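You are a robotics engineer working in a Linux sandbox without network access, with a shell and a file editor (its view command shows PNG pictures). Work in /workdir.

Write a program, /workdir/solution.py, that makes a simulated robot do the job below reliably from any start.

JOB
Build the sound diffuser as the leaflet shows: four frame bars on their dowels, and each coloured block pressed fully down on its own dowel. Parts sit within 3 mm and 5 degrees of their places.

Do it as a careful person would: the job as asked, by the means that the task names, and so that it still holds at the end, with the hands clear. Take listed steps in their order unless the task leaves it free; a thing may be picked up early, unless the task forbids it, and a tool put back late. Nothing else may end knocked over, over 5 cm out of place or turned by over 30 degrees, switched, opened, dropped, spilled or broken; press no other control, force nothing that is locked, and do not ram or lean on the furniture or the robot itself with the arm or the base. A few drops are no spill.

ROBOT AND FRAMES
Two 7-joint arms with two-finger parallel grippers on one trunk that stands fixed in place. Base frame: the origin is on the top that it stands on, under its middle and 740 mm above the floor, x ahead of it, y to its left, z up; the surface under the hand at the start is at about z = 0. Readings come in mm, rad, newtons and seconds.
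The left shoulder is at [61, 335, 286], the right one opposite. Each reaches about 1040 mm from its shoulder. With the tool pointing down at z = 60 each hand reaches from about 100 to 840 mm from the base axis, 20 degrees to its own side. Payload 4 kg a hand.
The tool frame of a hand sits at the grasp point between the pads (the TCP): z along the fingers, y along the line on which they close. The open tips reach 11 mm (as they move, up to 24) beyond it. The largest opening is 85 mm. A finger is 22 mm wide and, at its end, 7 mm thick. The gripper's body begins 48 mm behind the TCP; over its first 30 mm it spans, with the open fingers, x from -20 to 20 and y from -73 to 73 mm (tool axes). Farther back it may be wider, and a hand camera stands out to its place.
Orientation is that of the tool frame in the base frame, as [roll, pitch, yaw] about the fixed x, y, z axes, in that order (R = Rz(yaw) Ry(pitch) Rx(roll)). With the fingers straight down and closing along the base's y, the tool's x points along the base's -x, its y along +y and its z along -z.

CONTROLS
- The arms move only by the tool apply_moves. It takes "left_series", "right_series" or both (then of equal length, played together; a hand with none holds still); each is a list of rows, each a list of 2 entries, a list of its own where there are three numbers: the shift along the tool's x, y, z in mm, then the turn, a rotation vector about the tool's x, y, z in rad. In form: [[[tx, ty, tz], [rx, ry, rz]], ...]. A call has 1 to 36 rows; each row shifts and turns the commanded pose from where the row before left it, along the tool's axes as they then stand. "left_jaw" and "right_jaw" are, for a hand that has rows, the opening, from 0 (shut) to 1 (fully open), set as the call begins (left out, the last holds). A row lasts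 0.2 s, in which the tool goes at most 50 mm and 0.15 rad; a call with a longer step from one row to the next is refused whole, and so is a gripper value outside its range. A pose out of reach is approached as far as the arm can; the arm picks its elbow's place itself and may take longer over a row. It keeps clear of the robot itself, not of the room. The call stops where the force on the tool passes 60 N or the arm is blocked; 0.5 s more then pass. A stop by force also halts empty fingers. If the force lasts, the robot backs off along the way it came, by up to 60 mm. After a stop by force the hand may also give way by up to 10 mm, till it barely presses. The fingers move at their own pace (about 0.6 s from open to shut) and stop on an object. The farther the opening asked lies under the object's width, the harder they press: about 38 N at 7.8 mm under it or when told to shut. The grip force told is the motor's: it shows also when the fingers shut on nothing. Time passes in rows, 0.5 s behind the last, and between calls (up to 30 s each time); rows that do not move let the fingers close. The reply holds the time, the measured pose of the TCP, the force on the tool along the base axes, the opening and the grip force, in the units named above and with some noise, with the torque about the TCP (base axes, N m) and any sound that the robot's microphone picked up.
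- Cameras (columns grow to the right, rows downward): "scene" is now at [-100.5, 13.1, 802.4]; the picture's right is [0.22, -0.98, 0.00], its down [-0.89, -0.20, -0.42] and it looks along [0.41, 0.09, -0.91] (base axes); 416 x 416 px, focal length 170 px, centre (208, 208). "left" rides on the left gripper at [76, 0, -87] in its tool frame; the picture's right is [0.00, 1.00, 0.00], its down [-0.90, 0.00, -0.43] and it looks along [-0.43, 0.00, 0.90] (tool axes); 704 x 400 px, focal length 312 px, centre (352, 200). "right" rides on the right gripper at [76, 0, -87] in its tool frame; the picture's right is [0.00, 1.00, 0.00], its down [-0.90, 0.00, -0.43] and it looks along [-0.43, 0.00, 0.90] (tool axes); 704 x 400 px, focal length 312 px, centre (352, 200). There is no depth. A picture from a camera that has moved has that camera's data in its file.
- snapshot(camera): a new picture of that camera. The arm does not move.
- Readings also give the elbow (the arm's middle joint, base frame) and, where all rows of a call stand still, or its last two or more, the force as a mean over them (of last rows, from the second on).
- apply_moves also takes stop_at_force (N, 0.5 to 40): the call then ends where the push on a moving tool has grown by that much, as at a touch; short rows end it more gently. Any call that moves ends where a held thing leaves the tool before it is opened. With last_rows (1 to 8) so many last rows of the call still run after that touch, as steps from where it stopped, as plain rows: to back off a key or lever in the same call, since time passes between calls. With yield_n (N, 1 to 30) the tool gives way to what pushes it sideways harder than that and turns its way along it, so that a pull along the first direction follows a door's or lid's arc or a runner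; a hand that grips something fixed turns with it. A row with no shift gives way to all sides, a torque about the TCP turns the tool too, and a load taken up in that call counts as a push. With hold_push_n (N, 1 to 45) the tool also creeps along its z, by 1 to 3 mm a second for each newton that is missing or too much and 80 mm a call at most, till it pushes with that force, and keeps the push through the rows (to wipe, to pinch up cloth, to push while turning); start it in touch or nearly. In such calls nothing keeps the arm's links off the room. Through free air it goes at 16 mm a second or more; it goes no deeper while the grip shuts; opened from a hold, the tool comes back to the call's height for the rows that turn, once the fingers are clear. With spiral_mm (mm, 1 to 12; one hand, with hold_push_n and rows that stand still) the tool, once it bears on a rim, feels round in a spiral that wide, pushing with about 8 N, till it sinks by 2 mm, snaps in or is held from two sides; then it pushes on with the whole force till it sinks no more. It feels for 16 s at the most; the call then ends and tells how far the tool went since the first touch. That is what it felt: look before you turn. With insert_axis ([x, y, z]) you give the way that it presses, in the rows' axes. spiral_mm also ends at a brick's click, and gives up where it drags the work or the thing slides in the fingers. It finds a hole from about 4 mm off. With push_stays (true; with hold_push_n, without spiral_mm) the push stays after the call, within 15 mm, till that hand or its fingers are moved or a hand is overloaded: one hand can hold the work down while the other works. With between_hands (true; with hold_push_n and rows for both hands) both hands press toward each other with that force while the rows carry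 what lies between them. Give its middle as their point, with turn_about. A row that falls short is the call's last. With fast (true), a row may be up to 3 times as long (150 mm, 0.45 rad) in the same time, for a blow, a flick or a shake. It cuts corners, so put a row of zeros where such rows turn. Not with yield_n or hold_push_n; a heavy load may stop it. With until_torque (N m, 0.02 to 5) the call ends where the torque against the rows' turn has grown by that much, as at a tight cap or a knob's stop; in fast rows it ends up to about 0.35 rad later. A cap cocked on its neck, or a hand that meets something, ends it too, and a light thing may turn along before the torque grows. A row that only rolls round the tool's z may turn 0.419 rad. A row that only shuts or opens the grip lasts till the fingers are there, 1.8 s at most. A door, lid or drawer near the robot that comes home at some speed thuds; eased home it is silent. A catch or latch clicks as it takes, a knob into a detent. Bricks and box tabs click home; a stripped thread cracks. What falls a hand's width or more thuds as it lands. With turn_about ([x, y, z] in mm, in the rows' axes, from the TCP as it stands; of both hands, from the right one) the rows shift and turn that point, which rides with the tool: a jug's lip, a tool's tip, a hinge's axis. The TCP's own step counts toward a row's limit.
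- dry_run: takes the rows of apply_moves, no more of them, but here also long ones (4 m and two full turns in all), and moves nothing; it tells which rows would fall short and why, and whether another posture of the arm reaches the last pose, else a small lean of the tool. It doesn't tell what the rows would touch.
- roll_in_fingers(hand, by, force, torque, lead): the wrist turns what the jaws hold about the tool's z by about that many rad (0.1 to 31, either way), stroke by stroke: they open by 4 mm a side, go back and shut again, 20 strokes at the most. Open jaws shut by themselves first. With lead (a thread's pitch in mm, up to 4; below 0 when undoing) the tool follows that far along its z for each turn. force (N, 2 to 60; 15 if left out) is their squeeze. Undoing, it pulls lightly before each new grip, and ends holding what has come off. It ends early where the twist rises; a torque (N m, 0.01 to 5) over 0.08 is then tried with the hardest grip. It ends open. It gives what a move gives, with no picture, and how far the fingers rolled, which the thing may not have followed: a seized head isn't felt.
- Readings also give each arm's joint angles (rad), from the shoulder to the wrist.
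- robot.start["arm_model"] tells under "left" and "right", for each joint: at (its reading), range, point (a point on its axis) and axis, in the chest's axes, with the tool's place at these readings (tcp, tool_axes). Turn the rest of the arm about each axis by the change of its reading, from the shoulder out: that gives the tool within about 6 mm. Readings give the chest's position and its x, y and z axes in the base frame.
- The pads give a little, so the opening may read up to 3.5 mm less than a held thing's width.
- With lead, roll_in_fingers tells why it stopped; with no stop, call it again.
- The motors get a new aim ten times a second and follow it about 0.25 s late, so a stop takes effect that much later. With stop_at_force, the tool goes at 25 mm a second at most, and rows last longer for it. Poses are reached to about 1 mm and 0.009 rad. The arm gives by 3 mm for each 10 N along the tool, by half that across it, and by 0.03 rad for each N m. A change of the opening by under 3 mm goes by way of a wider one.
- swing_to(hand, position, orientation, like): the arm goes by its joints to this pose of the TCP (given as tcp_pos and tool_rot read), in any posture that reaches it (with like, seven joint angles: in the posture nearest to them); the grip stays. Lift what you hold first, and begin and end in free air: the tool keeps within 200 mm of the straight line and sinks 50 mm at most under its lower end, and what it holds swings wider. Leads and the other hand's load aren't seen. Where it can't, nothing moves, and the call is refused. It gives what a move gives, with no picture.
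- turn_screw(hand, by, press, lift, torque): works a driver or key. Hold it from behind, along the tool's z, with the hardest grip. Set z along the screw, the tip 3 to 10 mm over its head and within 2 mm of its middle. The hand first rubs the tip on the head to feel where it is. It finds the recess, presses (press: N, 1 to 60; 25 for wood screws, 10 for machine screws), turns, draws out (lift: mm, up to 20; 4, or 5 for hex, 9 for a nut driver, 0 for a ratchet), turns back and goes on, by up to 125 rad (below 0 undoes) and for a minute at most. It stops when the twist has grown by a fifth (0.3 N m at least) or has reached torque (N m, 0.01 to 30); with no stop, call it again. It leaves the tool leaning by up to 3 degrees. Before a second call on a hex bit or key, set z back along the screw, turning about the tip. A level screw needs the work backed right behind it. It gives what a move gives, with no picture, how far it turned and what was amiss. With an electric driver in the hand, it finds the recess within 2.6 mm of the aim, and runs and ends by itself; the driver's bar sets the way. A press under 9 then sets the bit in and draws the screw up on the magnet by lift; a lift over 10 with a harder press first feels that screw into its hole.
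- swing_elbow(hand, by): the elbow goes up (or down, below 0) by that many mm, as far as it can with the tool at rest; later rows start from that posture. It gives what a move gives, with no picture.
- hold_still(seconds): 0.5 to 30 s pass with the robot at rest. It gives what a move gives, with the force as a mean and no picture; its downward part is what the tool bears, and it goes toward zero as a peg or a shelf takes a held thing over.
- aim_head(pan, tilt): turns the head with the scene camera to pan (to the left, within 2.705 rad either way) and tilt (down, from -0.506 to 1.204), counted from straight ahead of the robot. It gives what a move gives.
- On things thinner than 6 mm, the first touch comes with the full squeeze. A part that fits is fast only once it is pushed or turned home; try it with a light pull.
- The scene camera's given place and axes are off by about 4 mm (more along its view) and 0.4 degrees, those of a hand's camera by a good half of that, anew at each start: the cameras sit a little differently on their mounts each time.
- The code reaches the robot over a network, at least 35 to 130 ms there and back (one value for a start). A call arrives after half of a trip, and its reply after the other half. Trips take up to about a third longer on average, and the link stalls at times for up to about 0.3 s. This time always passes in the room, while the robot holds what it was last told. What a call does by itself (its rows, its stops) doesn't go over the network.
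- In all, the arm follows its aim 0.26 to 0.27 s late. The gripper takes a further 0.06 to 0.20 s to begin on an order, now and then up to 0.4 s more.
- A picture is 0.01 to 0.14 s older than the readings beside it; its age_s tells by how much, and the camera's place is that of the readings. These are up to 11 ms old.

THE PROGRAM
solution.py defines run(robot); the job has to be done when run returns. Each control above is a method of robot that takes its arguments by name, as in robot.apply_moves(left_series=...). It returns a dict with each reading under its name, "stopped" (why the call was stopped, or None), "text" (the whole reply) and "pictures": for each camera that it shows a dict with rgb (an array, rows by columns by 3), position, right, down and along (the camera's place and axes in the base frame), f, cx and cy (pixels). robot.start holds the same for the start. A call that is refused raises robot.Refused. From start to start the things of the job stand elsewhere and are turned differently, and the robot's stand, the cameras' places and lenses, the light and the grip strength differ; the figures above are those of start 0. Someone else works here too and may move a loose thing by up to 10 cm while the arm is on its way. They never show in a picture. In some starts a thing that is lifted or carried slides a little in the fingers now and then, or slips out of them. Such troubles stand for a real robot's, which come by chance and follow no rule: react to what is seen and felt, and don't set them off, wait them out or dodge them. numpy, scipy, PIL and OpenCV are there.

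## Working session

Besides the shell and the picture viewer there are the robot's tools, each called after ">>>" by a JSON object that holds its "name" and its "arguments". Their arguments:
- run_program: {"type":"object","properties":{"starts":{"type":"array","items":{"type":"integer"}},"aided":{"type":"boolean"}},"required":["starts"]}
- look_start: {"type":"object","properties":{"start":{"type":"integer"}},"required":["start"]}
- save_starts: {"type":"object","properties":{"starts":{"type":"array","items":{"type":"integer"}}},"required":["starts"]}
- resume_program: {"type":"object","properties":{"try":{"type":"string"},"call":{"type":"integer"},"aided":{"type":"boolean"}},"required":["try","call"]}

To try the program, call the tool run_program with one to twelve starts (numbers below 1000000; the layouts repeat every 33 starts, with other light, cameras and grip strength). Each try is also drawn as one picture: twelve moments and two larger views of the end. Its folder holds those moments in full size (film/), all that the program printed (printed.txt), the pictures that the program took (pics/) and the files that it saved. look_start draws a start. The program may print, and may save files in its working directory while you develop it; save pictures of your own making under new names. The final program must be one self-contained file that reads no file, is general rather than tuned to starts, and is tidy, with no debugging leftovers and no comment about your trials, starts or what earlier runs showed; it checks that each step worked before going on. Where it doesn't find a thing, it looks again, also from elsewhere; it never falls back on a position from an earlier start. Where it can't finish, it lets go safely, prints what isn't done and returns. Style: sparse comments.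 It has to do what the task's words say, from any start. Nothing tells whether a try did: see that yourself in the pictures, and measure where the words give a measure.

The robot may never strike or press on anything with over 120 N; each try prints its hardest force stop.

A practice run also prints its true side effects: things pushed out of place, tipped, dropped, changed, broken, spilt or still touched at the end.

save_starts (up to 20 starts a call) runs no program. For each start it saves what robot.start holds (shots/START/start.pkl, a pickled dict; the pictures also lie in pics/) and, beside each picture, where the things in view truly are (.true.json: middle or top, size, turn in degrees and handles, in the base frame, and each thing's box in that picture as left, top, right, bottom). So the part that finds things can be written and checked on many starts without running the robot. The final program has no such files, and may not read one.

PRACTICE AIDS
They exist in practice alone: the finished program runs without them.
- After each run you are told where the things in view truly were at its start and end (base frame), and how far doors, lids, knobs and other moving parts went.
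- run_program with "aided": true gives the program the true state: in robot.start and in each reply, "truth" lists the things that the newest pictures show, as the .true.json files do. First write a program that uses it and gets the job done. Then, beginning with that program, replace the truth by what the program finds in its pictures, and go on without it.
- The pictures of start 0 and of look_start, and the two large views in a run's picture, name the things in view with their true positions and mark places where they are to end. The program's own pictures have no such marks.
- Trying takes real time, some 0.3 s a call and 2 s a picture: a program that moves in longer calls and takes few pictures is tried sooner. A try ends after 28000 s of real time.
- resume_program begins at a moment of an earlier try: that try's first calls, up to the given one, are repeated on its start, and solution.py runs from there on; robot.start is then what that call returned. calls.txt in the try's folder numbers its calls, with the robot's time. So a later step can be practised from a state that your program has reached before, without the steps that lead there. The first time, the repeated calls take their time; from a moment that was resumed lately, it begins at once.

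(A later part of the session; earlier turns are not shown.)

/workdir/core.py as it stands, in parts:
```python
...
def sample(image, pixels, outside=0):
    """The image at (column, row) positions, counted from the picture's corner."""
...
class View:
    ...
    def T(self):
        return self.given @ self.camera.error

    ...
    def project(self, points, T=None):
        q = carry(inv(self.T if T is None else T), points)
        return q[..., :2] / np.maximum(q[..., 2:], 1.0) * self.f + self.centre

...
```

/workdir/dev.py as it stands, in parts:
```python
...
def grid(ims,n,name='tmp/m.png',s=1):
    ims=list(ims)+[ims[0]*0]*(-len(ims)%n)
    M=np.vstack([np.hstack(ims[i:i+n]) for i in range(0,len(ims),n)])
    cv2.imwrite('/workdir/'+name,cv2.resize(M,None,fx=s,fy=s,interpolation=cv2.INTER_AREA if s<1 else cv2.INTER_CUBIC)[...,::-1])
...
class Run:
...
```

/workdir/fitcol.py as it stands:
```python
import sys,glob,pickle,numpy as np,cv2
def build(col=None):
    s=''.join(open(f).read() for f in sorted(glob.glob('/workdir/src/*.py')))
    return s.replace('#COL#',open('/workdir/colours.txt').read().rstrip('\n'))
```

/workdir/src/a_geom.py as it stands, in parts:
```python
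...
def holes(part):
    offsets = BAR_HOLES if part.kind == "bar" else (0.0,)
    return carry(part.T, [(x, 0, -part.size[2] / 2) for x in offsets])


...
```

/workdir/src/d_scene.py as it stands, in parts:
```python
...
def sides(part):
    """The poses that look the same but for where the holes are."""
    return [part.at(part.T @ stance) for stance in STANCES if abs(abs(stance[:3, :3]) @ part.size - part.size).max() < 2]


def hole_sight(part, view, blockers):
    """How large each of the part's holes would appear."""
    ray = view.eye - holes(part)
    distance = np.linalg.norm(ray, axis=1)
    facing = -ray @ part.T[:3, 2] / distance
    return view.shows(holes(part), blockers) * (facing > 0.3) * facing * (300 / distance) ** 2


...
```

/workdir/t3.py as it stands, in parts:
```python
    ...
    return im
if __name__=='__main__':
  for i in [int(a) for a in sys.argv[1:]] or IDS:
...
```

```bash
        """Brings the arm to its parking pose in a known posture, if the robot finds a way."""
        park = PARK[self.hand]
        try:
            self.reading = self.robot.swing_to(
                hand=self.hand, position=park[:3, 3].tolist(), like=[float(q) for q in joints(self.hand, park)[0]],
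                orientation=Rotation.from_matrix(park[:3, :3]).as_euler("xyz").tolist())
            self.aim = park
        except self.robot.Refused:
            self.travel(park)

    def use(self, hand):
        if hand != self.hand:
            self.park()
            self.hand, self.aim = hand, PARK[hand]

    def park(self):
        if gap(self.aim, PARK[self.hand]) > 1:
            self.move(*route(self.hand, self.aim, PARK[self.hand]))
            self.swing_home()

    def move(self, *path, opening=None, step=40, rest=0, **options):
        """Moves straight from pose to pose. Tells whether the arm got there unhindered."""
        poses = steps_along(self.aim, path, step)
        poses += poses[-1:] * rest
        if opening is not None:
            options[self.hand + "_jaw"] = min(1.0, opening / 85)
        for first in range(0, len(poses) - 1, 36):
            stretch = poses[first:first + 37]
            try:
                self.reading = self.robot.apply_moves(**{self.hand + "_series": rows_between(stretch)}, **options)
            except self.robot.Refused as why:
                raise Setback(f"a move was refused: {why}") from why
            start, self.aim = self.aim, stretch[-1]
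            self.heard += str(self.reading.get("heard", ""))
            trace(self, options)  #D
            if "on the row's line" in self.reading["text"] and gap(start, self.aim) > 0.1:
                way = (self.aim - start)[:3, 3] / gap(start, self.aim)
                self.aim = pose(way * ((self.measured() - self.aim)[:3, 3] @ way)) @ self.aim
                return False
            if self.reading["stopped"] or any("out of reach" in key for key in self.reading):
                self.aim = self.measured()
                return False
        if np.linalg.norm(self.read("wrist_force")) < 3:
            self.stops.append((self.measured(), self.aim))
        return True

    def placing(self, point, spot):
        """The aim that brings a point riding with the tool to the spot, allowing for the arm's recent errors."""
        errors = [carry(got, point) - carry(aim, point) for got, aim in self.stops[-4:]
                  if gap(aim, self.aim) < 25 and angle(aim, self.aim) < 1e-4]
        error = self.shift[self.hand] + (np.mean(errors, 0) if errors else 0)
        return pose(spot - error - carry(self.aim, point)) @ self.aim

    def bring(self, point, spot, **options):
        return self.move(self.placing(point, spot), **options)

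    def travel(self, goal, **options):
        if not self.move(*route(self.hand, self.aim, goal, self.held), **options):
            self.check_hold()
            raise Setback("the arm was held up on its way")
        if gap(self.measured(), goal) > 5 or angle(self.measured(), goal) > 0.025:
            self.aim = self.measured()
            self.move(goal)

    def rise(self):
        if outline(self.aim, self.held)[:, 2].min() < SAFE_HEIGHT - 5:
            way = [backed_off(self.aim, by) for by in (7, 20, 45)]
            self.move(*way, hover(way[-1], self.held, 0))

''')
sub('e_plan.py','def hover(tool, held=None):','def hover(tool, held=None, least=50):')
sub('e_plan.py','min(), 50))','min(), least))')
sub('f_rig.py','''    def begin(self):''','''    def check_hold(self):
        if self.held and not self.holds():
            raise Setback(f"the {self.held.kind} part slipped out")

    def begin(self):''')
sub('f_rig.py','''        reply = self.robot.dry_run(**{self.hand + "_series": rows_along(self.aim, path, 400, 1.0)})
''','''        try:
            reply = self.robot.dry_run(**{self.hand + "_series": rows_between(steps_along(self.aim, path, 400, 1.0))})
        except self.robot.Refused:
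            return True
''')
between('f_rig.py','    def look_at(',None,'''    def look_round(self, point, heights=(290, 290, 290), turns=(1.7, 0, -1.7)):
        return [self.look_from(overlook(self.hand, point, z, turn)) for z, turn in zip(heights, turns)]
''')
s=open('dbg.txt').read().replace('def trace(rig, path, options):','def trace(rig, options):').replace('path[-1] if path else rig.aim','rig.aim').replace('r["stopped"] or "", ex or "")','(r["stopped"] or "")[:75], {k: str(v)[:60] for k, v in ex.items() if "stopped" not in k} or "")')
open('dbg.txt','w').write(s)
E
cat > src/g_job.py <<'E'


SURVEY = ((300, 370, 0, 0), (480, 350, 0, 0), (400, 90, PI, 0), (250, 90, PI, 0.3))
SURVEY_SHIFTS = ((0, 0, 0), (30, -50, -40), (-10, 50, -70))
BARE_BOARD = Shape([PLATE], [hole for bar in PLACES[:4] for hole in holes(bar)])
BOARD_FREEDOM = (20, 20, 1.5, 0.004, 0.004, 0.5)


class Bench:
    """What is known about the things on the table, and the ways of looking that keep it up to date."""

    def __init__(self, rig):
        self.rig = rig
        self.board, self.filled, self.loose, self.leaflets = None, [], [], []
        self.overview, self.latest, self.unsure = [], [], []
        self.shifts = {hand: itertools.cycle(SURVEY_SHIFTS) for hand in HANDS}

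    def placed(self, box):
        return box.at(self.board @ box.T)

    def built(self):
        return [self.placed(box) for box in assembly(self.filled).boxes]

    def others(self, *parts):
        return [p for p in self.loose if p not in parts]

    def obstacles(self, *parts):
        dowels = [Box(self.board @ pose((x, y, 25)), (7, 7, 10)) for x, y, _ in assembly(self.filled).dowels]
        return ([(box, 1) for box in (TABLE, *self.built(), *dowels)] + [(p, 2.5) for p in self.others(*parts)]
                + [(box, 8) for box in self.leaflets])

    def open_places(self):
        return [i for i in range(len(PLACES)) if i not in self.filled]

    def missing(self):
        known = [p.kind for p in (*self.loose, self.rig.held) if p]
        counts = {kind: sum(PLACES[i].kind == kind for i in self.open_places()) - known.count(kind) for kind in STEPS}
        return {kind: count for kind, count in counts.items() if count > 0}

    def scan(self, hand):
        """Pictures of the hand's side of the table, from other spots each time."""
        self.rig.use(hand)
        side, (dx, dy, dz) = np.sign(SHOULDER[hand][1]), next(self.shifts[hand])
        views = [self.rig.look_from(pointing(x + dx, 50 + side * (y + dy), 420 + dz, PI - side * turn, tilt))
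                 for x, y, turn, tilt in SURVEY]
        if self.rig.cameras[hand].table is None:
            self.rig.cameras[hand].table = table_colour(views)
        return views

    def calibrate(self):
        """Learns from the bare board how the camera sits on its mount, and which way round the board lies."""
        camera, views = self.rig.cameras[self.rig.hand], []
        if (T := find_board(self.overview)) is not None:
            views = self.rig.look_round(T[:2, 3], (210, 170, 210), (2.2, 0.7, -0.9))
            T = find_board(views, area=around(T[:2, 3], 260))
        if T is None:
            return False
        T = refine(T, BARE_BOARD, views, reaches=(8, 6, 4, 2.9, 2, 1.5), camera=camera)[0]
        T, margin = orient_board(T, views, ())
        T, support, _ = refine(T, assembly([]), views, reaches=(2, 1.5, 1, 1), camera=camera)
        note("calibrated", T[:2, 3], math.degrees(yaw_of(T)), margin, support, camera.error[:3, 3])  #D
        if margin < 0.4 or support < 0.75:
            camera.error = np.eye(4)
            return False
        self.board = T
        self.overview += views
        return True

    def survey(self):
        waiting = list(HANDS)
        for hand in HANDS * 3:
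            if hand in waiting:
                self.overview += self.scan(hand)
                if self.calibrate():
                    waiting.remove(hand)
        if waiting:
            raise Setback("the board was not made out")
        self.leaflets = find_leaflets(self.overview)
        self.loose = find_parts(self.overview, self.missing(), self.built(), self.leaflets)
        note("found", len(self.loose), sorted((round(p.match, 2), p.kind) for p in self.loose)[:3])  #D
        if self.missing():
            self.look_again(self.board[:3, 3])

    def look_again(self, point):
        """Looks round the point and, if something stays missing, round the board and over the whole table."""
        rig = self.rig
        self.latest = rig.look_round(point)
        self.update(point)
        if self.missing() and np.linalg.norm((point - self.board[:3, 3])[:2]) > 80:
            self.latest += rig.look_round(self.board[:3, 3])
            self.update(point)
        for hand in sorted(HANDS, key=lambda h: h != rig.hand):
            if self.missing() and (hand == rig.hand or not rig.held):
                self.latest += self.scan(hand)
                self.update(point)

    def update(self, point):
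        """Brings all that the latest pictures show up to date. Something may have fallen near the point."""
        views = self.latest
        self.update_board(views)
        for part in list(self.loose):
            blockers = self.others(part) + self.built()
            if in_sight(part, views, blockers):
                fitted, match = fit_part(part, views, blockers, rim=0.5)
                part.T = fitted.T
                if match < 0.33:
                    note("gone", part.kind, part.middle, match)  #D
                    self.loose.remove(part)
        known = self.loose + self.built()
        near = known + [Box(pose((*point[:2], 0)), (160, 160, 30))]
        found = find_parts(views, self.missing(), known, self.leaflets, near)
        note("refound", [(p.kind, p.middle.round(), p.T[2, :3].round(2), round(p.match, 2)) for p in found], self.missing())  #D
        self.loose += found
        self.unsure += found

    def update_board(self, views):
        shape = assembly(self.filled)
        T, support, count = refine(self.board, shape, views, self.loose, reaches=(2.9, 2, 1.5, 1.5))
        if support < 0.7 and (found := find_board(views, self.filled, around(self.board[:2, 3], 260))) is not None:
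            found = flat(*found[:3, 3], yaw_of(self.board) + wrap(yaw_of(found) - yaw_of(self.board), PI / 2))
            if not self.filled:
                found = orient_board(found, views, self.loose)[0]
            fit = refine(found, shape, views)
            T, support, count = max((T, support, count), fit, key=lambda f: f[1] * min(f[2], 300))
        note("update board", T[:2, 3], math.degrees(yaw_of(T)), support, count)  #D
        if support > 0.6 and count > 100:
            self.board = T

    def track_board(self, view, *blockers):
        """The board as this picture shows it, which takes in the arm's errors of height and lean."""
        fits = [refine(self.board, assembly(self.filled), [view], [*self.loose, *blockers], BOARD_FREEDOM, reaches)
                for reaches in ((2.9, 2.5, 2, 1.2, 1), (5, 4, 2.9, 2, 1.2, 1))]
        T, support, count = max(fits, key=lambda fit: fit[1])
        note("  board", (inv(self.board) @ T)[:3, 3], math.degrees(yaw_of(inv(self.board) @ T)), support, count)  #D
        if support < 0.6 or count < 40:
            raise Setback("the board is not where it was")
        self.board = flat(*T[:2, 3], 0, yaw_of(T))
        return T

    def track_held(self, view):
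        held, support = fit_held(self.rig.held, view, self.built() + self.loose)
        if support > 0.5:
            self.rig.held = held

    def track_part(self, part, view):
        fitted, match = fit_part(part, [view], self.others(part) + self.built(), (6, 4, 2.5, 1.5, 1), rim=0)
        note("  part", fitted.middle - part.middle, math.degrees(angle(fitted.T, part.T)), match)  #D
        if match < 0.35:
            raise Setback(f"the {part.kind} part is not where it was")
        part.T = fitted.T

    def is_seated(self, index, views, board):
        """Whether the pictures show the part down on its place; None if they hardly show it."""
        place = PLACES[index].at(board @ PLACES[index].T)
        blockers = self.loose + [self.placed(PLACES[i]) for i in self.filled if i != index]
        fits = [refine(raised(place.T, lift), plain(place), views, blockers, (1, 1, 3, 0.02, 0.02, 0.01), (3, 2, 1.2, 1))
                for lift in (0, 9)]
        T, support, count = fits[int(fits[1][1] > fits[0][1] + 0.05)]
        off = np.linalg.norm(holes(place.at(T)) - holes(place), axis=1).max()
        note("  seated", index, T[:3, 3] - place.middle, off, support, fits[1][1], count)  #D
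        return None if count < 20 else bool(support > 0.5 and off < 3)

    def confirm(self, index):
        """Looks at a part that has just been let go on its place, a second time from elsewhere if in doubt."""
        view = self.rig.look()
        if self.is_seated(index, [view], self.track_board(view, self.placed(PLACES[index]))):
            return True
        views = self.rig.look_round(self.board[:3, 3], (230, 230, 230))
        self.update_board(views)
        return self.is_seated(index, views, self.board)

    def inspect(self):
        """Looks the whole assembly over and reopens the places whose parts are seen not to sit."""
        views = self.rig.look_round(self.board[:3, 3], (230, 230, 230))
        self.update_board(views)
        self.filled = [i for i in self.filled if self.is_seated(i, views, self.board) is not False]

    def find_holes(self, part):
        """Finds out on which side a part that was found anew has its holes."""
        rig, blockers, options = self.rig, self.others(part) + self.built(), sides(part)
        for tries_left in range(4, -1, -1):
            marks, seen = np.transpose([hole_mark(side, self.latest, blockers) for side in options])
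            unseen = [side for side, weight in zip(options, seen) if weight < 0.5]
            note("  holes", part.kind, np.array([side.T[2, 2] for side in options]), marks, seen)  #D
            if marks.max() > 0.25 or len(unseen) < 2 or not tries_left:
                break
            hand, tool = self.vantage(unseen, blockers)
            if hand is None:
                break
            rig.use(hand)
            self.latest.append(rig.look_from(tool))
            part.T = fit_part(part, self.latest, blockers, (2, 1.5))[0].T
            options = sides(part)
        part.T = options[int(np.argmax(marks + [0.01 * side.T[2, 2] for side in options]))].T

    def vantage(self, options, blockers):
        """The hand and the pose from which the holes would show best in these poses of a part."""
        view, best = copy.copy(self.latest[-1]), (0.2, None, None)
        z = max(SAFE_HEIGHT, *(box.top for box in blockers + options)) + 20
        for hand, side, turn in itertools.product(HANDS, np.arange(12) * PI / 6, (-2.2, -1.1, 0, 1.1, 2.2)):
            tool = overlook(hand, options[0].middle + (140 * math.cos(side), 140 * math.sin(side), 0), z, turn)
            view.given = tool @ view.camera.mount
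            if reach_slack(hand, tool) > 0 and all(gap(view.given, old.given) > 20 for old in self.latest):
                worth = sum(min(0.7, hole_sight(option, view, blockers).sum()) for option in options)
                best = max(best, (worth - 0.15 * (hand != self.rig.hand), hand, tool), key=lambda b: b[0])
        return best[1:]

    def free_spots(self, part):
        """Bare spots of the table with room round them, as (cost, x, y)."""
        grid = ground_grid(((100, 520), (-400, 500)))
        bare = np.float32(occupancy(self.overview, ["table", *STEPS], (0,), grid) > 0.5)
        room = np.minimum(CELL * ndimage.distance_transform_edt(np.pad(bare, 1))[1:-1, 1:-1] + 20, 110)
        for box in self.others(part) + self.built() + self.leaflets:
            room = np.minimum(room, np.min([box.distance(grid + (0, 0, z)) for z in (10, 60)], 0))
        room -= 0.05 * np.linalg.norm(grid - (330, 50, 0), axis=-1)
        spots = []
        for _ in range(8):
            cell = np.unravel_index(room.argmax(), room.shape)
            spots.append((max(0, 80 - room[cell]) / 25, *grid[cell][:2]))
            room[np.linalg.norm(grid - grid[cell], axis=-1) < 70] = -100
        return spots


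PATIENCE = 14
SIGHT_BIAS = np.array([0.5, 0, 0])
TAPS = [(2.0, PI * k / 1.5) for k in (0, 1, 2, 0.5, 1.5, 2.5)] + [(3.4, PI * (k + 0.5) / 3) for k in range(6)]


class Job:
    def __init__(self, robot):
        self.rig = Rig(robot)
        self.bench = Bench(self.rig)
        self.banned, self.regrip = [], False

    def board_targets(self, part):
        """The open places of the part's kind over which nothing lies, in each of its turns."""
        bench, targets = self.bench, []
        for i in bench.open_places():
            place = bench.placed(PLACES[i])
            shaft = Box(raised(place.T, 60), place.size + (0, 0, 120))
            if place.kind == part.kind and not any(overlap(p, shaft) for p in bench.others(part)):
                targets += [(0, T, i) for T in turns(place)]
        return [target for target in targets if on_dowel(part, target[1])] or targets

    def table_targets(self, part, flips):
        """Poses on free spots from which the part needs that many flips."""
        targets, obstacles = [], [(box, 8) for box, _ in self.bench.obstacles(part)[1:]]
        for (cost, x, y), stance, yaw in itertools.product(self.bench.free_spots(part), STANCES, np.arange(8) * PI / 4):
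            aside = standing(part.kind, stance, x, y, yaw)
            if flips_needed(aside) == flips and (flips < flips_needed(part) or gap(aside.T, part.T) > 50):
                if clearance(aside.surface(15)[0], obstacles) > 0:
                    targets.append((cost, aside.T, None))
        return targets

    def cheapest(self, parts, targets_for):
        costs = {hand: 0.4 * (hand != self.rig.hand) for hand in sorted(HANDS, key=lambda h: h != self.rig.hand)}
        best = None
        for part in parts:
            bound = best.cost - 0.1 if best else math.inf
            best = best_plan(part, targets_for(part), self.bench.obstacles(part), costs, self.banned, bound) or best
        return best

    def choose(self, kind):
        """The next move: a part onto the board, else one to a better spot or stance, else a neighbour aside."""
        due = [p for p in self.bench.loose if p.kind == kind]
        leaning = [p for p in self.bench.loose if not rests(p)]
        near = [p for p in self.bench.loose if any(p is not q and q.distance(p.middle) < 110 for q in due)]
        for parts in (leaning, due):
            plan = (self.cheapest([p for p in parts if p in due and flips_needed(p) == 0], self.board_targets)
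                    or self.cheapest(parts, lambda p: self.table_targets(p, max(0, flips_needed(p) - 1)))
                    or self.cheapest(parts, lambda p: self.table_targets(p, flips_needed(p))))
            if plan:
                return plan
        return self.cheapest(near, lambda p: self.table_targets(p, flips_needed(p)))

    def choose_drop(self, kind):
        """Where the part that is already in the hand goes."""
        rig = self.rig
        part = rig.held.at(rig.tool @ rig.held.T)
        options = [self.board_targets(part)] * (part.kind == kind and not self.regrip)
        for targets in options + [self.table_targets(part, flips) for flips in range(3)]:
            if drop := best_drop(rig.hand, rig.held, targets, self.bench.obstacles()):
                return Plan(drop[0], rig.hand, part, rig.tool, 0, *drop[1:])
        raise Setback(f"there is no room to put the {part.kind} part down")

    def choose_pick(self, kind):
        """The best move that the robot's own check finds within reach."""
        rig, bench = self.rig, self.bench
        while bench.unsure:
            if (part := bench.unsure.pop()) in bench.loose:
                bench.find_holes(part)
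        for _ in range(8):
            if not (plan := self.choose(kind)):
                break
            rig.use(plan.hand)
            first, second = hover(plan.pick, plan.held), hover(plan.drop, plan.held)
            self.banned.append((plan.hand, plan.pick))
            if rig.can_follow([*route(rig.hand, rig.aim, first), plan.pick, first,
                               *route(rig.hand, first, second, plan.held), plan.drop]):
                return plan
            note("BANNED")  #D
        self.banned.clear()
        raise Setback(f"no {kind} part can be taken")

    def grasp(self, plan):
        rig, bench, part = self.rig, self.bench, plan.part
        rig.travel(hover(backed_off(plan.pick, 45), least=10), opening=grip_width(plan.held) + plan.room)
        bench.track_part(part, rig.look())
        rig.move(backed_off(part.T @ inv(plan.held.T), 45))
        bench.track_part(part, rig.look())
        grasp = part.T @ inv(plan.held.T)
        rig.move(backed_off(grasp, 36))
        if not rig.bring((0, 0, 0), grasp[:3, 3], stop_at_force=5):
            raise Setback("the fingers met something on the way down")
        rig.set_jaws(0)
        rig.held = part.at(squared(inv(rig.tool) @ part.T))
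        if not rig.holds():
            rig.held = None
            rig.set_jaws(rig.read("width") + 2 * plan.room)
            raise Setback(f"the fingers did not close on the {part.kind} part")
        bench.loose.remove(part)
        self.banned.pop()
        self.regrip = False

    def lift(self, plan):
        rig = self.rig
        if not rests(plan.part) and not rig.move(backed_off(rig.aim, 15), stop_at_force=6):
            rig.check_hold()
            self.release()
            raise Setback(f"the {plan.part.kind} part is stuck")
        rig.rise()
        rig.check_hold()

    def sight(self, plan):
        """Looks at the held part and the board. Gives the tool pose that seats the part, and the seat."""
        rig, bench, place = self.rig, self.bench, PLACES[plan.place]
        rig.check_hold()
        view = rig.look()
        bench.track_held(view)
        board = bench.track_board(view, rig.held.at(view.tool @ rig.held.T))
        seat = carry(board, holes(place).mean(0)) - view.tool[:3, :3] @ SIGHT_BIAS
        target = min(turns(bench.placed(place)), key=lambda T: angle(T, plan.target))
        tool = level(target @ inv(rig.held.T))
        tool = pose(seat - carry(tool, holes(rig.held).mean(0))) @ tool
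        if angle(rig.held.T, plan.held.T) + gap(rig.held.T, plan.held.T) / 60 > 0.07:
            cramped = pose_cost(rig.hand, tool, rig.held, RELEASE_ROOM, bench.obstacles()) == math.inf
            if cramped or grip_depth(rig.held) < 8:
                self.regrip = True
                raise Setback(f"the {place.kind} part has slid too far in the fingers")
        return tool, seat

    def height(self, seat):
        return carry(self.rig.tool, holes(self.rig.held).mean(0))[2] - seat[2]

    def tap(self, spot):
        """Taps the part down round a spot that it bears on. Gives the shift at which it sinks in, or None."""
        rig, foot = self.rig, holes(self.rig.held).mean(0)
        spot = spot + (0, 0, self.height(spot))
        for radius, turn in [(0, 0)] + TAPS:
            shift = np.array([radius * math.cos(turn), radius * math.sin(turn), 0])
            above = rig.placing(foot, spot + shift + (0, 0, 3))
            rig.move(raised(rig.aim, max(0, (above - rig.aim)[2, 3])), above, raised(above, -9), step=3)
            rig.check_hold()
            note("  tap", shift, self.height(spot), rig.read("wrist_force"))  #D
            if self.height(spot) < -3 and rig.read("wrist_force")[2] < 9:
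                return shift
        return None

    def lower(self, place, seat):
        """Lowers the part from just over its neighbours. Tells whether it has got onto its dowel."""
        rig, foot = self.rig, holes(self.rig.held).mean(0)
        entry, away = way_in(place, self.bench.filled)
        away = self.bench.board[:3, :3] @ away
        for lift in (10, 6, 3):
            if not rig.bring(foot, seat + away + (0, 0, entry + lift), stop_at_force=8):
                return False
        note("  off", carry(rig.tool, foot) - seat - away - (0, 0, entry + 3))  #D
        rig.heard = ""
        stages = [away + (0, 0, 13)] + [np.array([0, 0, 12])] * int(away.any()) + [np.array([0, 0, 3])]
        for _ in range(4):
            while stages and rig.bring(foot, seat + stages[0], stop_at_force=8):
                stages.pop(0)
            rig.check_hold()
            note("  down", self.height(seat), rig.heard, rig.read("wrist_force"))  #D
            if self.height(seat) < 6.5 or "snap" in rig.heard:
                return True
            if not stages or self.height(seat) > entry + 5 or (shift := self.tap(seat + stages[0])) is None:
                break
            seat = seat + shift
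            stages = [stage for stage in stages if stage[2] < self.height(seat)] or stages[-1:]
        return False

    def press(self, index, seat):
        """Presses the part home, lets go and makes sure that it sits."""
        rig, snapped = self.rig, False
        for push in (7, 7, 9, 10):
            rig.move(raised(rig.aim, rig.measured()[2, 3] - push - rig.aim[2, 3]), step=3)
            note("  press", self.height(seat), rig.heard, rig.read("wrist_force"), rig.read("moment"))  #D
            snapped = "snap" in rig.heard and self.height(seat) < 2.5
            bar_down = PLACES[index].kind == "bar" and self.height(seat) < 2.5 and rig.read("wrist_force")[2] > 4
            if snapped or bar_down or self.height(seat) < -5 or not rig.holds():
                break
        rig.move(raised(rig.aim, rig.measured()[2, 3] - 0.5 - rig.aim[2, 3]), step=4)
        note("  RESID", rig.hand, rig.held.kind, rig.tool[:3, :3].T @ (carry(rig.tool, holes(rig.held).mean(0)) - seat), 0, rig.read("wrist_force"))  #D
        self.release()
        if not snapped and not self.bench.confirm(index):
            raise Setback(f"the {PLACES[index].kind} part does not sit")
        self.bench.filled.append(index)

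    def insert(self, plan):
        rig, place = self.rig, PLACES[plan.place]
        entry = way_in(place, self.bench.filled)[0]
        rig.travel(hover(plan.drop, rig.held))
        goal, seat = self.sight(plan)
        for _ in range(2):
            rig.move(raised(goal, entry + 22))
            goal, seat = self.sight(plan)
            if angle(goal, rig.tool) > 0.009:
                rig.move(raised(goal, entry + 14))
            if self.lower(place, seat):
                return self.press(plan.place, seat)
            rig.move(raised(rig.aim, goal[2, 3] + entry + 14 - rig.aim[2, 3]), step=10)
        self.regrip = True
        self.bench.suspect = True  #D
        raise Setback(f"the {place.kind} part did not go onto its dowel")

    def release(self):
        self.rig.set_jaws(grip_width(self.rig.held) + RELEASE_ROOM)
        self.rig.held = None
        self.rig.rise()

    def set_aside(self, plan):
        rig, bench = self.rig, self.bench
        rig.travel(hover(plan.drop, rig.held))
        bench.track_held(rig.look())
        goal = level(plan.target @ inv(rig.held.T))
        rig.move(raised(goal, 30))
        rig.move(raised(goal, -25), step=3, stop_at_force=3)
        rig.check_hold()
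        self.release()
        part = plan.part.at(plan.target)
        bench.loose.append(part)
        bench.latest = [rig.look()]
        bench.track_part(part, bench.latest[0])
        bench.unsure += [part] * self.regrip

    def advance(self):
        """One move toward the end of the leaflet's current step."""
        rig, bench = self.rig, self.bench
        kind, holding = PLACES[bench.open_places()[0]].kind, rig.held is not None
        plan = self.choose_drop(kind) if holding else self.choose_pick(kind)
        note("PLAN", plan.part.kind, plan.hand, plan.part.middle.round(), plan.place, plan.target[:3, 3].round(), round(plan.cost, 1), heading(plan.pick), heading(plan.drop), plan.held.middle, plan.room, "ON DOWEL" * int(plan.on_dowel))  #D
        if not holding:
            self.grasp(plan)
            if plan.on_dowel:
                rig.heard = ""
                return self.press(plan.place, holes(bench.placed(PLACES[plan.place])).mean(0))
            self.lift(plan)
        return self.set_aside(plan) if plan.place is None else self.insert(plan)

    def clear_hand(self):
        """Lifts the hand clear of the parts, empty unless it holds its part properly."""
        rig = self.rig
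        if rig.held and not rig.holds():
            rig.held = None
            rig.set_jaws(rig.read("width") + RELEASE_ROOM)
        rig.rise()

    def build(self):
        """Works till all parts are seen to sit. Gives up once many moves in a row bring no progress."""
        rig, bench = self.rig, self.bench
        rig.begin()
        bench.survey()
        most, idle, trouble = 0, 0, None
        while idle < PATIENCE:
            try:
                if trouble:
                    trouble = None
                    self.clear_hand()
                    bench.look_again(rig.tool[:3, 3])
                if bench.open_places():
                    self.advance()
                else:
                    bench.inspect()
                    if not bench.open_places():
                        return
                    raise Setback("a part does not sit")
            except Setback as why:
                note("SETBACK", why)  #D
                print(str(why).replace("the ", "").replace(" part", "")[:40], end="; ")  #D
                trouble = why
            most, idle = (len(bench.filled), 0) if len(bench.filled) > most else (most, idle + 1)
        raise trouble or Setback("no headway was made")

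    def withdraw(self):
        """Sets down what the hand may still hold and parks it."""
        self.clear_hand()
        if self.rig.held:
            self.set_aside(self.choose_drop(None))
        self.rig.park()


def run(robot):
    job = Job(robot)
    inject(job)  #D
    for stage in (job.build, job.withdraw):
        try:
            stage()
        except Setback as why:
            print("Stopped:", why)
    left = [PLACES[i].kind for i in job.bench.open_places()]
    print("Not fitted: " + ", ".join(left) if left else "All parts are fitted.")
    dump(job)  #D
E
sed -i 's/^import functools$/import copy\nimport functools/' src/a_geom.py
cat >> dbg.txt <<'E'


DROP = DROP_RATE


def inject(job):
    import atexit
    atexit.register(lambda: dump(job))
    rig, rng = job.rig, np.random.default_rng(int(job.rig.robot.start["left_tcp_pos"][0] * 10) + DROP_SEED)
    travel, count = rig.travel, {}

    def dropping(goal, **options):
        if rig.held and rng.random() < DROP and count.get(len(job.bench.filled), 0) < 1 and sum(count.values()) < DROP_MAX:
            count[len(job.bench.filled)] = 1
            poses = steps_along(rig.aim, route(rig.hand, rig.aim, goal, rig.held), 40)
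            k = int(rng.integers(1, len(poses)))
            if rng.random() < 0.3:
                k = len(poses) - 1
            note("INJECT", k, len(poses), poses[k][:3, 3])
            print("DROP", rig.held.kind, end=" ")
            if k > 1:
                rig.move(*poses[1:k])
            rig.move(*poses[k:k + 4], opening=grip_width(rig.held) + 12, rest=3)
            rig.check_hold()
        travel(goal, **options)
    rig.travel = dropping
E
cat > mk.py <<'E'
import sys,re
from fitcol import build
s=build();a=[x for x in sys.argv[1:] if x!='final']+['0','0','0']
if 'final' in sys.argv: s=''.join(l for l in s.splitlines(True) if not l.rstrip().endswith('#D'))
else: s+=open('/workdir/dbg.txt').read().replace('DROP_RATE',a[0]).replace('DROP_MAX',a[1]).replace('DROP_SEED',a[2])
open('/workdir/solution.py','w').write(s)
compile(s,'solution.py','exec');print(len(s.splitlines()),'lines')
E
sed -i 's/^from core import \*$/import core;core.note=lambda *a:None\nfrom core import */' dev.py
python mk.py 0.3 5 0; python -m pyflakes solution.py 2>&1 | head
```

```text
1685 lines
python3.13: No module named pyflakes
```

>>> {"name": "run_program", "arguments": {"starts": [11,14]}}

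```text
start 11: the program ran to its end; ended at 845 s after 439 calls; force stops 0; side effects: none; picture: runs/015_start11/film.png
truly, at the start (base frame, mm): diffuser back board middle [325.0, -10.0, 15.0], turned -90.0 degrees; frame bar middle [367.0, 266.0, 9.0], turned 172.0 degrees; frame bar middle [185.0, -310.0, 9.0], turned -80.0 degrees; frame bar middle [347.0, 348.0, 9.0], turned -177.0 degrees; frame bar middle [357.0, -351.0, 9.0], turned -179.0 degrees; white block middle [106.0, 182.0, 18.0], turned -106.0 degrees; white block middle [126.0, -51.0, 18.0], turned -153.0 degrees; white block middle [186.0, 235.0, 18.0], turned -151.0 degrees; orange block middle [470.0, 36.0, 30.0], turned -177.0 degrees; orange block middle [167.0, 112.0, 30.0], turned 117.0 degrees; orange block middle [465.0, -198.0, 30.0], turned 97.0 degrees; orange block middle [455.0, 152.0, 30.0], turned 15.0 degrees; teal block middle [384.0, -271.0, 43.0], turned 42.0 degrees; teal block middle [491.0, 297.0, 43.0], turned 148.0 degrees; teal block middle [142.0, -143.0, 43.0], turned 129.0 degrees; teal block middle [309.0, 200.0, 43.0], turned 63.0 degrees
truly, at the end (base frame, mm): diffuser back board middle [325.0, -7.0, 15.0], turned -91.0 degrees; frame bar middle [317.0, 78.0, 29.0], turned 179.0 degrees; frame bar middle [333.0, -92.0, 29.0], turned -1.0 degrees; frame bar middle [410.0, 1.0, 29.0], turned 89.0 degrees; frame bar middle [274.0, -322.0, 84.0], turned -80.0 degrees; white block middle [106.0, 182.0, 18.0], turned -106.0 degrees; white block middle [126.0, -51.0, 18.0], turned -153.0 degrees; white block middle [186.0, 235.0, 18.0], turned -151.0 degrees; orange block middle [470.0, 36.0, 30.0], turned -177.0 degrees; orange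 block middle [167.0, 112.0, 30.0], turned 117.0 degrees; orange block middle [465.0, -198.0, 30.0], turned 97.0 degrees; orange block middle [455.0, 152.0, 30.0], turned 15.0 degrees; teal block middle [384.0, -271.0, 43.0], turned 42.0 degrees; teal block middle [491.0, 297.0, 43.0], turned 148.0 degrees; teal block middle [142.0, -143.0, 43.0], turned 129.0 degrees; teal block middle [309.0, 200.0, 43.0], turned 63.0 degrees
bar has slid too far in fingers; DROP bar bar slipped out; bar is not where it was; bar did not go onto its dowel; fingers met something on way down; Stopped: no headway was made
Not fitted: bar, white, white, white, orange, orange, orange, orange, teal, teal, teal, teal, black, black, black

start 14: the program ran to its end; ended at 1115 s after 674 calls; force stops 0; side effects: none; picture: runs/015_start14/film.png
truly, at the start (base frame, mm): diffuser back board middle [363.0, -32.0, 15.0], turned -86.0 degrees; frame bar middle [257.0, 269.0, 9.0], turned -179.0 degrees; frame bar middle [253.0, -250.0, 9.0], turned -176.0 degrees; frame bar middle [301.0, 325.0, 9.0], turned -177.0 degrees; frame bar middle [246.0, -337.0, 9.0], turned -177.0 degrees; white block middle [301.0, 152.0, 18.0], turned -102.0 degrees; white block middle [239.0, 119.0, 18.0], turned -153.0 degrees; white block middle [161.0, 191.0, 18.0], turned 109.0 degrees; orange block middle [462.0, -245.0, 30.0], turned 117.0 degrees; orange block middle [38.0, 185.0, 30.0], turned -57.0 degrees; orange block middle [107.0, -99.0, 30.0], turned 145.0 degrees; orange block middle [100.0, 66.0, 30.0], turned 9.0 degrees; teal block middle [218.0, -24.0, 43.0], turned -176.0 degrees; teal block middle [370.0, 134.0, 43.0], turned -98.0 degrees; teal block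 middle [459.0, 137.0, 43.0], turned -128.0 degrees; teal block middle [347.0, 212.0, 43.0], turned -87.0 degrees
truly, at the end (base frame, mm): diffuser back board middle [361.0, -29.0, 15.0], turned -87.0 degrees; frame bar middle [445.0, -15.0, 29.0], turned 93.0 degrees; frame bar middle [347.0, 55.0, 29.0], turned -177.0 degrees; frame bar middle [374.0, -113.0, 29.0], turned 3.0 degrees; frame bar middle [277.0, -43.0, 29.0], turned -87.0 degrees; white block middle [420.0, -82.0, 38.0], turned 93.0 degrees; white block middle [306.0, -51.0, 38.0], turned 4.0 degrees; white block middle [377.0, 28.0, 38.0], turned 93.0 degrees; orange block middle [308.0, -88.0, 50.0], turned 93.0 degrees; orange block middle [416.0, -8.0, 50.0], turned -177.0 degrees; orange block middle [343.0, -49.0, 50.0], turned 3.0 degrees; orange block middle [302.0, 24.0, 50.0], turned 2.0 degrees; teal block middle [379.0, -9.0, 63.0], turned 93.0 degrees; teal block middle [340.0, 26.0, 63.0], turned -177.0 degrees; teal block middle [418.0, -45.0, 63.0], turned -177.0 degrees; teal block middle [345.0, -86.0, 63.0], turned -87.0 degrees
DROP white white slipped out; DROP white white slipped out; DROP orange orange slipped out; fingers met something on way down; DROP teal teal slipped out; DROP teal teal slipped out; black did not go onto its dowel; All parts are fitted.
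```

```bash
cd /workdir && cat > lg.sh <<'E'
#!/bin/bash
# lg.sh run pattern
grep -E "${2:-^PLAN|SETBACK|INJECT|refound|gone|holes|SLIP|BANNED}" /workdir/runs/$1/log.txt | sed -e 's/array//g; s/  */ /g; s/\[ /[/g; s/\.\([] ,]\)/\1/g' | cut -c1-${3:-150}
E
chmod +x lg.sh; ./lg.sh 015_start11 | head -50; ./lg.sh 015_start14 "INJECT|refound|gone|holes|SETB|None"
```

```text
PLAN bar left [346 347 9] 0 [409 -0 29] 1.6 (-3.1, -0.15) (1.57, -0.15) [0.6 0 23.7] 16.0 
PLAN bar right [356 -351 9] 1 [315 74 29] 2.5 (-3.12, -0.15) (0.0, -0.15) [13.45 0 21.75] 16.0 
 held [-2.28 -0.15 4.29] [-0.02 -4.93 -0.02] 0.82 1.0 SLIP
SETBACK the bar part has slid too far in the fingers
refound [] {}
PLAN bar right [337 68 263] None [457 -340 9] 0.7 (2.43, 0.0) (3.14, -0.06) [13.54 -0.32 27.4 ] 0 
 holes bar [1 0 0 -1] [0.1 0.1 0.1 -0.01] [0 0 0 2.86]
 holes bar [1 0 0 -1] [0.1 0.12 0.1 -0.01] [0 0.97 0 4.94]
 holes bar [1 0 0 -1] [0.1 0.11 0.08 -0.01] [0 0.97 0.94 6.58]
PLAN bar right [366 266 9] 1 [316 75 29] 2.5 (3.0, 0.15) (3.14, 0.15) [-13.45 0 21.75] 16.0 
PLAN bar left [185 -311 9] 3 [334 -94 29] 4.1 (1.75, 0.15) (-3.14, 0.15) [37.96 -0 29.53] 16.0 
PLAN bar right [459 -339 9] None [199 368 84] 6.7 (3.14, -0.8) (-0.79, 0.77) [11.93 0 16.45] 16.0 
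PLAN bar left [198 370 84] None [274 -322 9] 9.2 (-2.35, -1.0) (2.36, 0.57) [65.21 -0 64.37] 16.0 
INJECT 16 37 [455.48 189.37 298.09]
SETBACK the bar part slipped out
refound [('bar', ([395, 289, 9]), ([0, 0, 1]), 0.86)] {'bar': 1}
 holes bar [1 0 0 -1] [0.1 0.11 0.1 0.01] [0 0.75 0 1.45]
 holes bar [1 0 0 -1] [0.1 0.12 0.04 0.01] [0 0.75 0.78 3.66]
PLAN bar right [395 289 9] None [274 -322 84] 7.1 (2.76, 0.45) (1.57, -1.12) [-1.74 0 24.84] 16.0 
SETBACK the bar part is not where it was
refound [] {}
PLAN bar right [272 -320 84] None [271 320 84] 0.7 (-1.57, 0.3) (-2.36, 0.3) [-20.54 -0 77.39] 16.0 
PLAN bar right [270 321 84] None [205 365 9] 6.2 (2.34, -1.15) (-0.79, 0.42) [70.74 0 54.9 ] 16.0 
PLAN bar right [202 365 9] 2 [240 -19 29] 1.9 (2.35, -0.3) (-1.57, -0.3) [1.18 0 24.31] 16.0 
SETBACK the bar part did not go onto its dowel
refound [] {}
PLAN bar right [243 -14 266] None [274 320 9] 0.5 (2.5, 0.0) (2.36, -0.3) [1.18 -0.03 24.53] 0 
 holes bar [1 0 0 -1] [0.1 0.1 0.1 0 ] [0 0 0 2.92]
 holes bar [1 0 0 -1] [0.1 0.1 0.23 -0.01] [0 0 0.99 5.17]
 holes bar [1 0 0 -1] [0.1 0.1 0.22 -0.01] [0 1.02 0.99 6.69]
PLAN bar right [273 319 9] None [274 -322 84] 4.4 (-0.78, 0.45) (1.57, -1.12) [-1.74 0 24.84] 16.0 
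PLAN bar right [274 -320 84] None [274 320 84] 0.7 (1.57, 0.3) (-2.36, 0.3) [-20.54 -0 77.39] 16.0 
PLAN bar right [273 321 84] None [199 368 9] 6.2 (2.34, -1.15) (-0.79, 0.42) [70.74 0 54.9 ] 16.0 
PLAN bar right [198 368 9] 2 [241 -15 29] 2.0 (2.36, -0.3) (-1.58, -0.3) [1.18 0 24.31] 16.0 
SETBACK the fingers met something on the way down
gone bar [198.3 369.91 9 ] 0.0
refound [('bar', ([189, 419, 9]), ([0, 0, 1]), 0.7)] {'bar': 1}
 holes bar [1 0 0 -1] [0.1 0.1 0.1 0.02] [0 0 0 1.77]
 holes bar [1 0 0 -1] [0.1 0.05 0.1 0.01] [0 0.72 0 3.34]
 holes bar [1 0 0 -1] [0.1 0.05 0.15 0 ] [0 0.72 1.08 4.97]
PLAN bar right [188 419 9] None [274 -322 84] 4.5 (-0.83, 0.6) (1.57, -0.97) [-2.26 0 25.29] 16.0 
PLAN bar right [276 -331 84] None [457 -340 84] 0.8 (2.81, 0.0) (-3.14, -0.0) [-0 0 78.99] 16.0 
 held [-11.6 0.33 22.39] [-0.14 -3.42 -0.01] 0.57 0.98 SLIP
PLAN bar right [453 -339 84] None [274 -322 84] 0.1 (3.1, 0.0) (3.14, -0.0) [-0 0 78.99] 16.0 
INJECT 5 25 [223.65 178.15 275 ]
SETBACK the white part slipped out
refound [('white', ([191, 143, 18]), ([0, 0, 1]), 0.53)] {'white': 1}
 holes white [1 0 0 0 0 -1] [0.1 0.1 0.1 0.1 0.1 0.02] [0 0 0 0 0 1.98]
 holes white [1 0 0 0 0 -1] [0.1 0.1 0.04 0.1 0.12 0.02] [0 0 0.33 0 0.49 2.82]
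 holes white [1 0 0 0 0 -1] [0.1 0.1 0 0.04 0.09 0.01] [0 0 0.81 0.34 0.49 3.55]
 holes white [1 0 0 0 0 -1] [0.1 0.03 0.01 0.04 0.05 0.01] [0 0.48 0.81 0.34 0.86 4.39]
 holes white [1 0 0 0 0 -1] [0.1 0.01 0.01 0.04 0.05 0.01] [0 1.03 0.81 0.34 0.86 5.56]
INJECT 2 13 [238.99 120.32 242.62]
SETBACK the white part slipped out
refound [('white', ([238, 120, 18]), ([0, 0, 1]), 0.77)] {'white': 1}
 holes white [1 0 0 0 0 -1] [0.1 0.1 0.1 0.1 0.1 0.04] [0 0 0 0 0 2.07]
 holes white [1 0 0 0 0 -1] [0.1 0.1 0.02 0.1 0.02 0.04] [0 0 0.41 0 0.42 2.95]
 holes white [1 0 0 0 0 -1] [0.1 0.1 0 0.03 0.02 0.03] [0 0 0.85 0.38 0.42 3.88]
 holes white [1 0 0 0 0 -1] [0.1 0.01 0 0.03 0.02 0.03] [0 0.44 0.85 0.38 0.79 4.85]
 holes white [1 0 0 0 0 -1] [0.1 0 0 0.02 0.02 0.03] [0 0.44 0.85 1.04 0.79 4.85]
INJECT 11 23 [414.88 -137.15 275 ]
SETBACK the orange part slipped out
refound [('orange', ([464, -348, 18]), ([-1, 0, 0]), 0.9)] {'orange': 1}
 holes orange [0 -0] [0.1 0.17] [0 0.49]
 holes orange [0 -0] [0.1 0.15] [0 1.13]
PLAN orange right [464 -348 18] None [202 359 30] 4.0 (1.47, -0.8) (-0.79, 0.77) [2.51 0 14.65] 16.0 
SETBACK the fingers met something on the way down
refound [] {}
PLAN orange right [464 -349 18] None [223 164 30] 5.2 (-1.67, 0.6) (0.0, -0.97) [6.49 0 28.74] 16.0 
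INJECT 16 17 [418.67 -45.23 220.75]
SETBACK the teal part slipped out
refound [('teal', ([418, -46, 65]), ([0.01, -0.02, 1 ]), 0.89)] {'teal': 1}
 holes teal [1 -1] [0.1 0.01] [0 3.25]
INJECT 14 15 [345.71 -85.73 236.56]
SETBACK the teal part slipped out
refound [('teal', ([336, -196, 18]), ([-1, 0, 0]), 0.92)] {'teal': 1}
 holes teal [0 -0] [0.1 0.05] [0 0.2]
 holes teal [0 -0] [0.1 0.02] [0 0.83]
PLAN teal left [336 -196 18] None [226 164 42] 4.1 (0.9, 0.6) (1.57, -0.97) [-4.23 0 21.4 ] 16.0 
SETBACK the black part did not go onto its dowel
refound [] {}
PLAN black right [341 -12 227] None [322 173 55] 0.0 (2.29, 0.0) (-1.57, -0.0) [-0.72 0.43 65.38] 0 
 holes black [1 -1] [0.1 0.08] [0 2.96]
```

```bash
cd /workdir && cat > t11.py <<'E'
from dev import *
def cases(pat):
    d=sorted(glob.glob('runs/'+pat))[-1];R=Run(d[5:]);L=[l for l in open(d+'/log.txt') if ' mv' not in l];pic=0
    for a,b in zip(L,L[1:]):
        if a.startswith('    pic'):pic=int(a.split()[1])
        if a.startswith('  holes') and b.startswith('PLAN'):
            w=b.replace('[',' ').replace(']',' ').split();k=a.split()[1]
            if pic+1>=R.n:continue
            nx=R[pic+1];prev=R[pic]
            new=[p for p in nx.loose if p.kind==k and min([np.abs(p.T-q.T).max() for q in R[max(pic-8,14)].loose]+[9])>.5]
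            if new:yield R,pic,new[-1],nx
def patch(side,v,h,r=14,n=70):
    g=np.stack(np.meshgrid(np.linspace(-r,r,n),np.linspace(-r,r,n),[0.]),-1)[:,:,0]
    return sample(v.image,v.project(h+g@side.T[:3,:3].T))
if __name__=='__main__':
  rows=[]
  for pat in sys.argv[1:]:
    for R,pic,p,nx in cases(pat):
        V=[R[i] for i in range(pic-2,pic+2)];row=[]
        for k,s in enumerate(sides(p)):
            if abs(s.T[2,2])>.7:continue
            for v in V:
                for h,w in zip(holes(s),hole_sight(s,v,[])):
                    if w>.2:
                        im=patch(s,v,h);im=np.uint8(np.clip(im*150/im.mean((0,1)).max(),0,255));cv2.putText(im,str(k),(2,10),0,.35,(0,255,0));row.append(im)
        if row:rows+=(row+[row[0]*0]*8)[:8]
  grid(rows,16,s=1.25)
E
python t11.py 015_start11 015_start14
```

```text
(no output)
```

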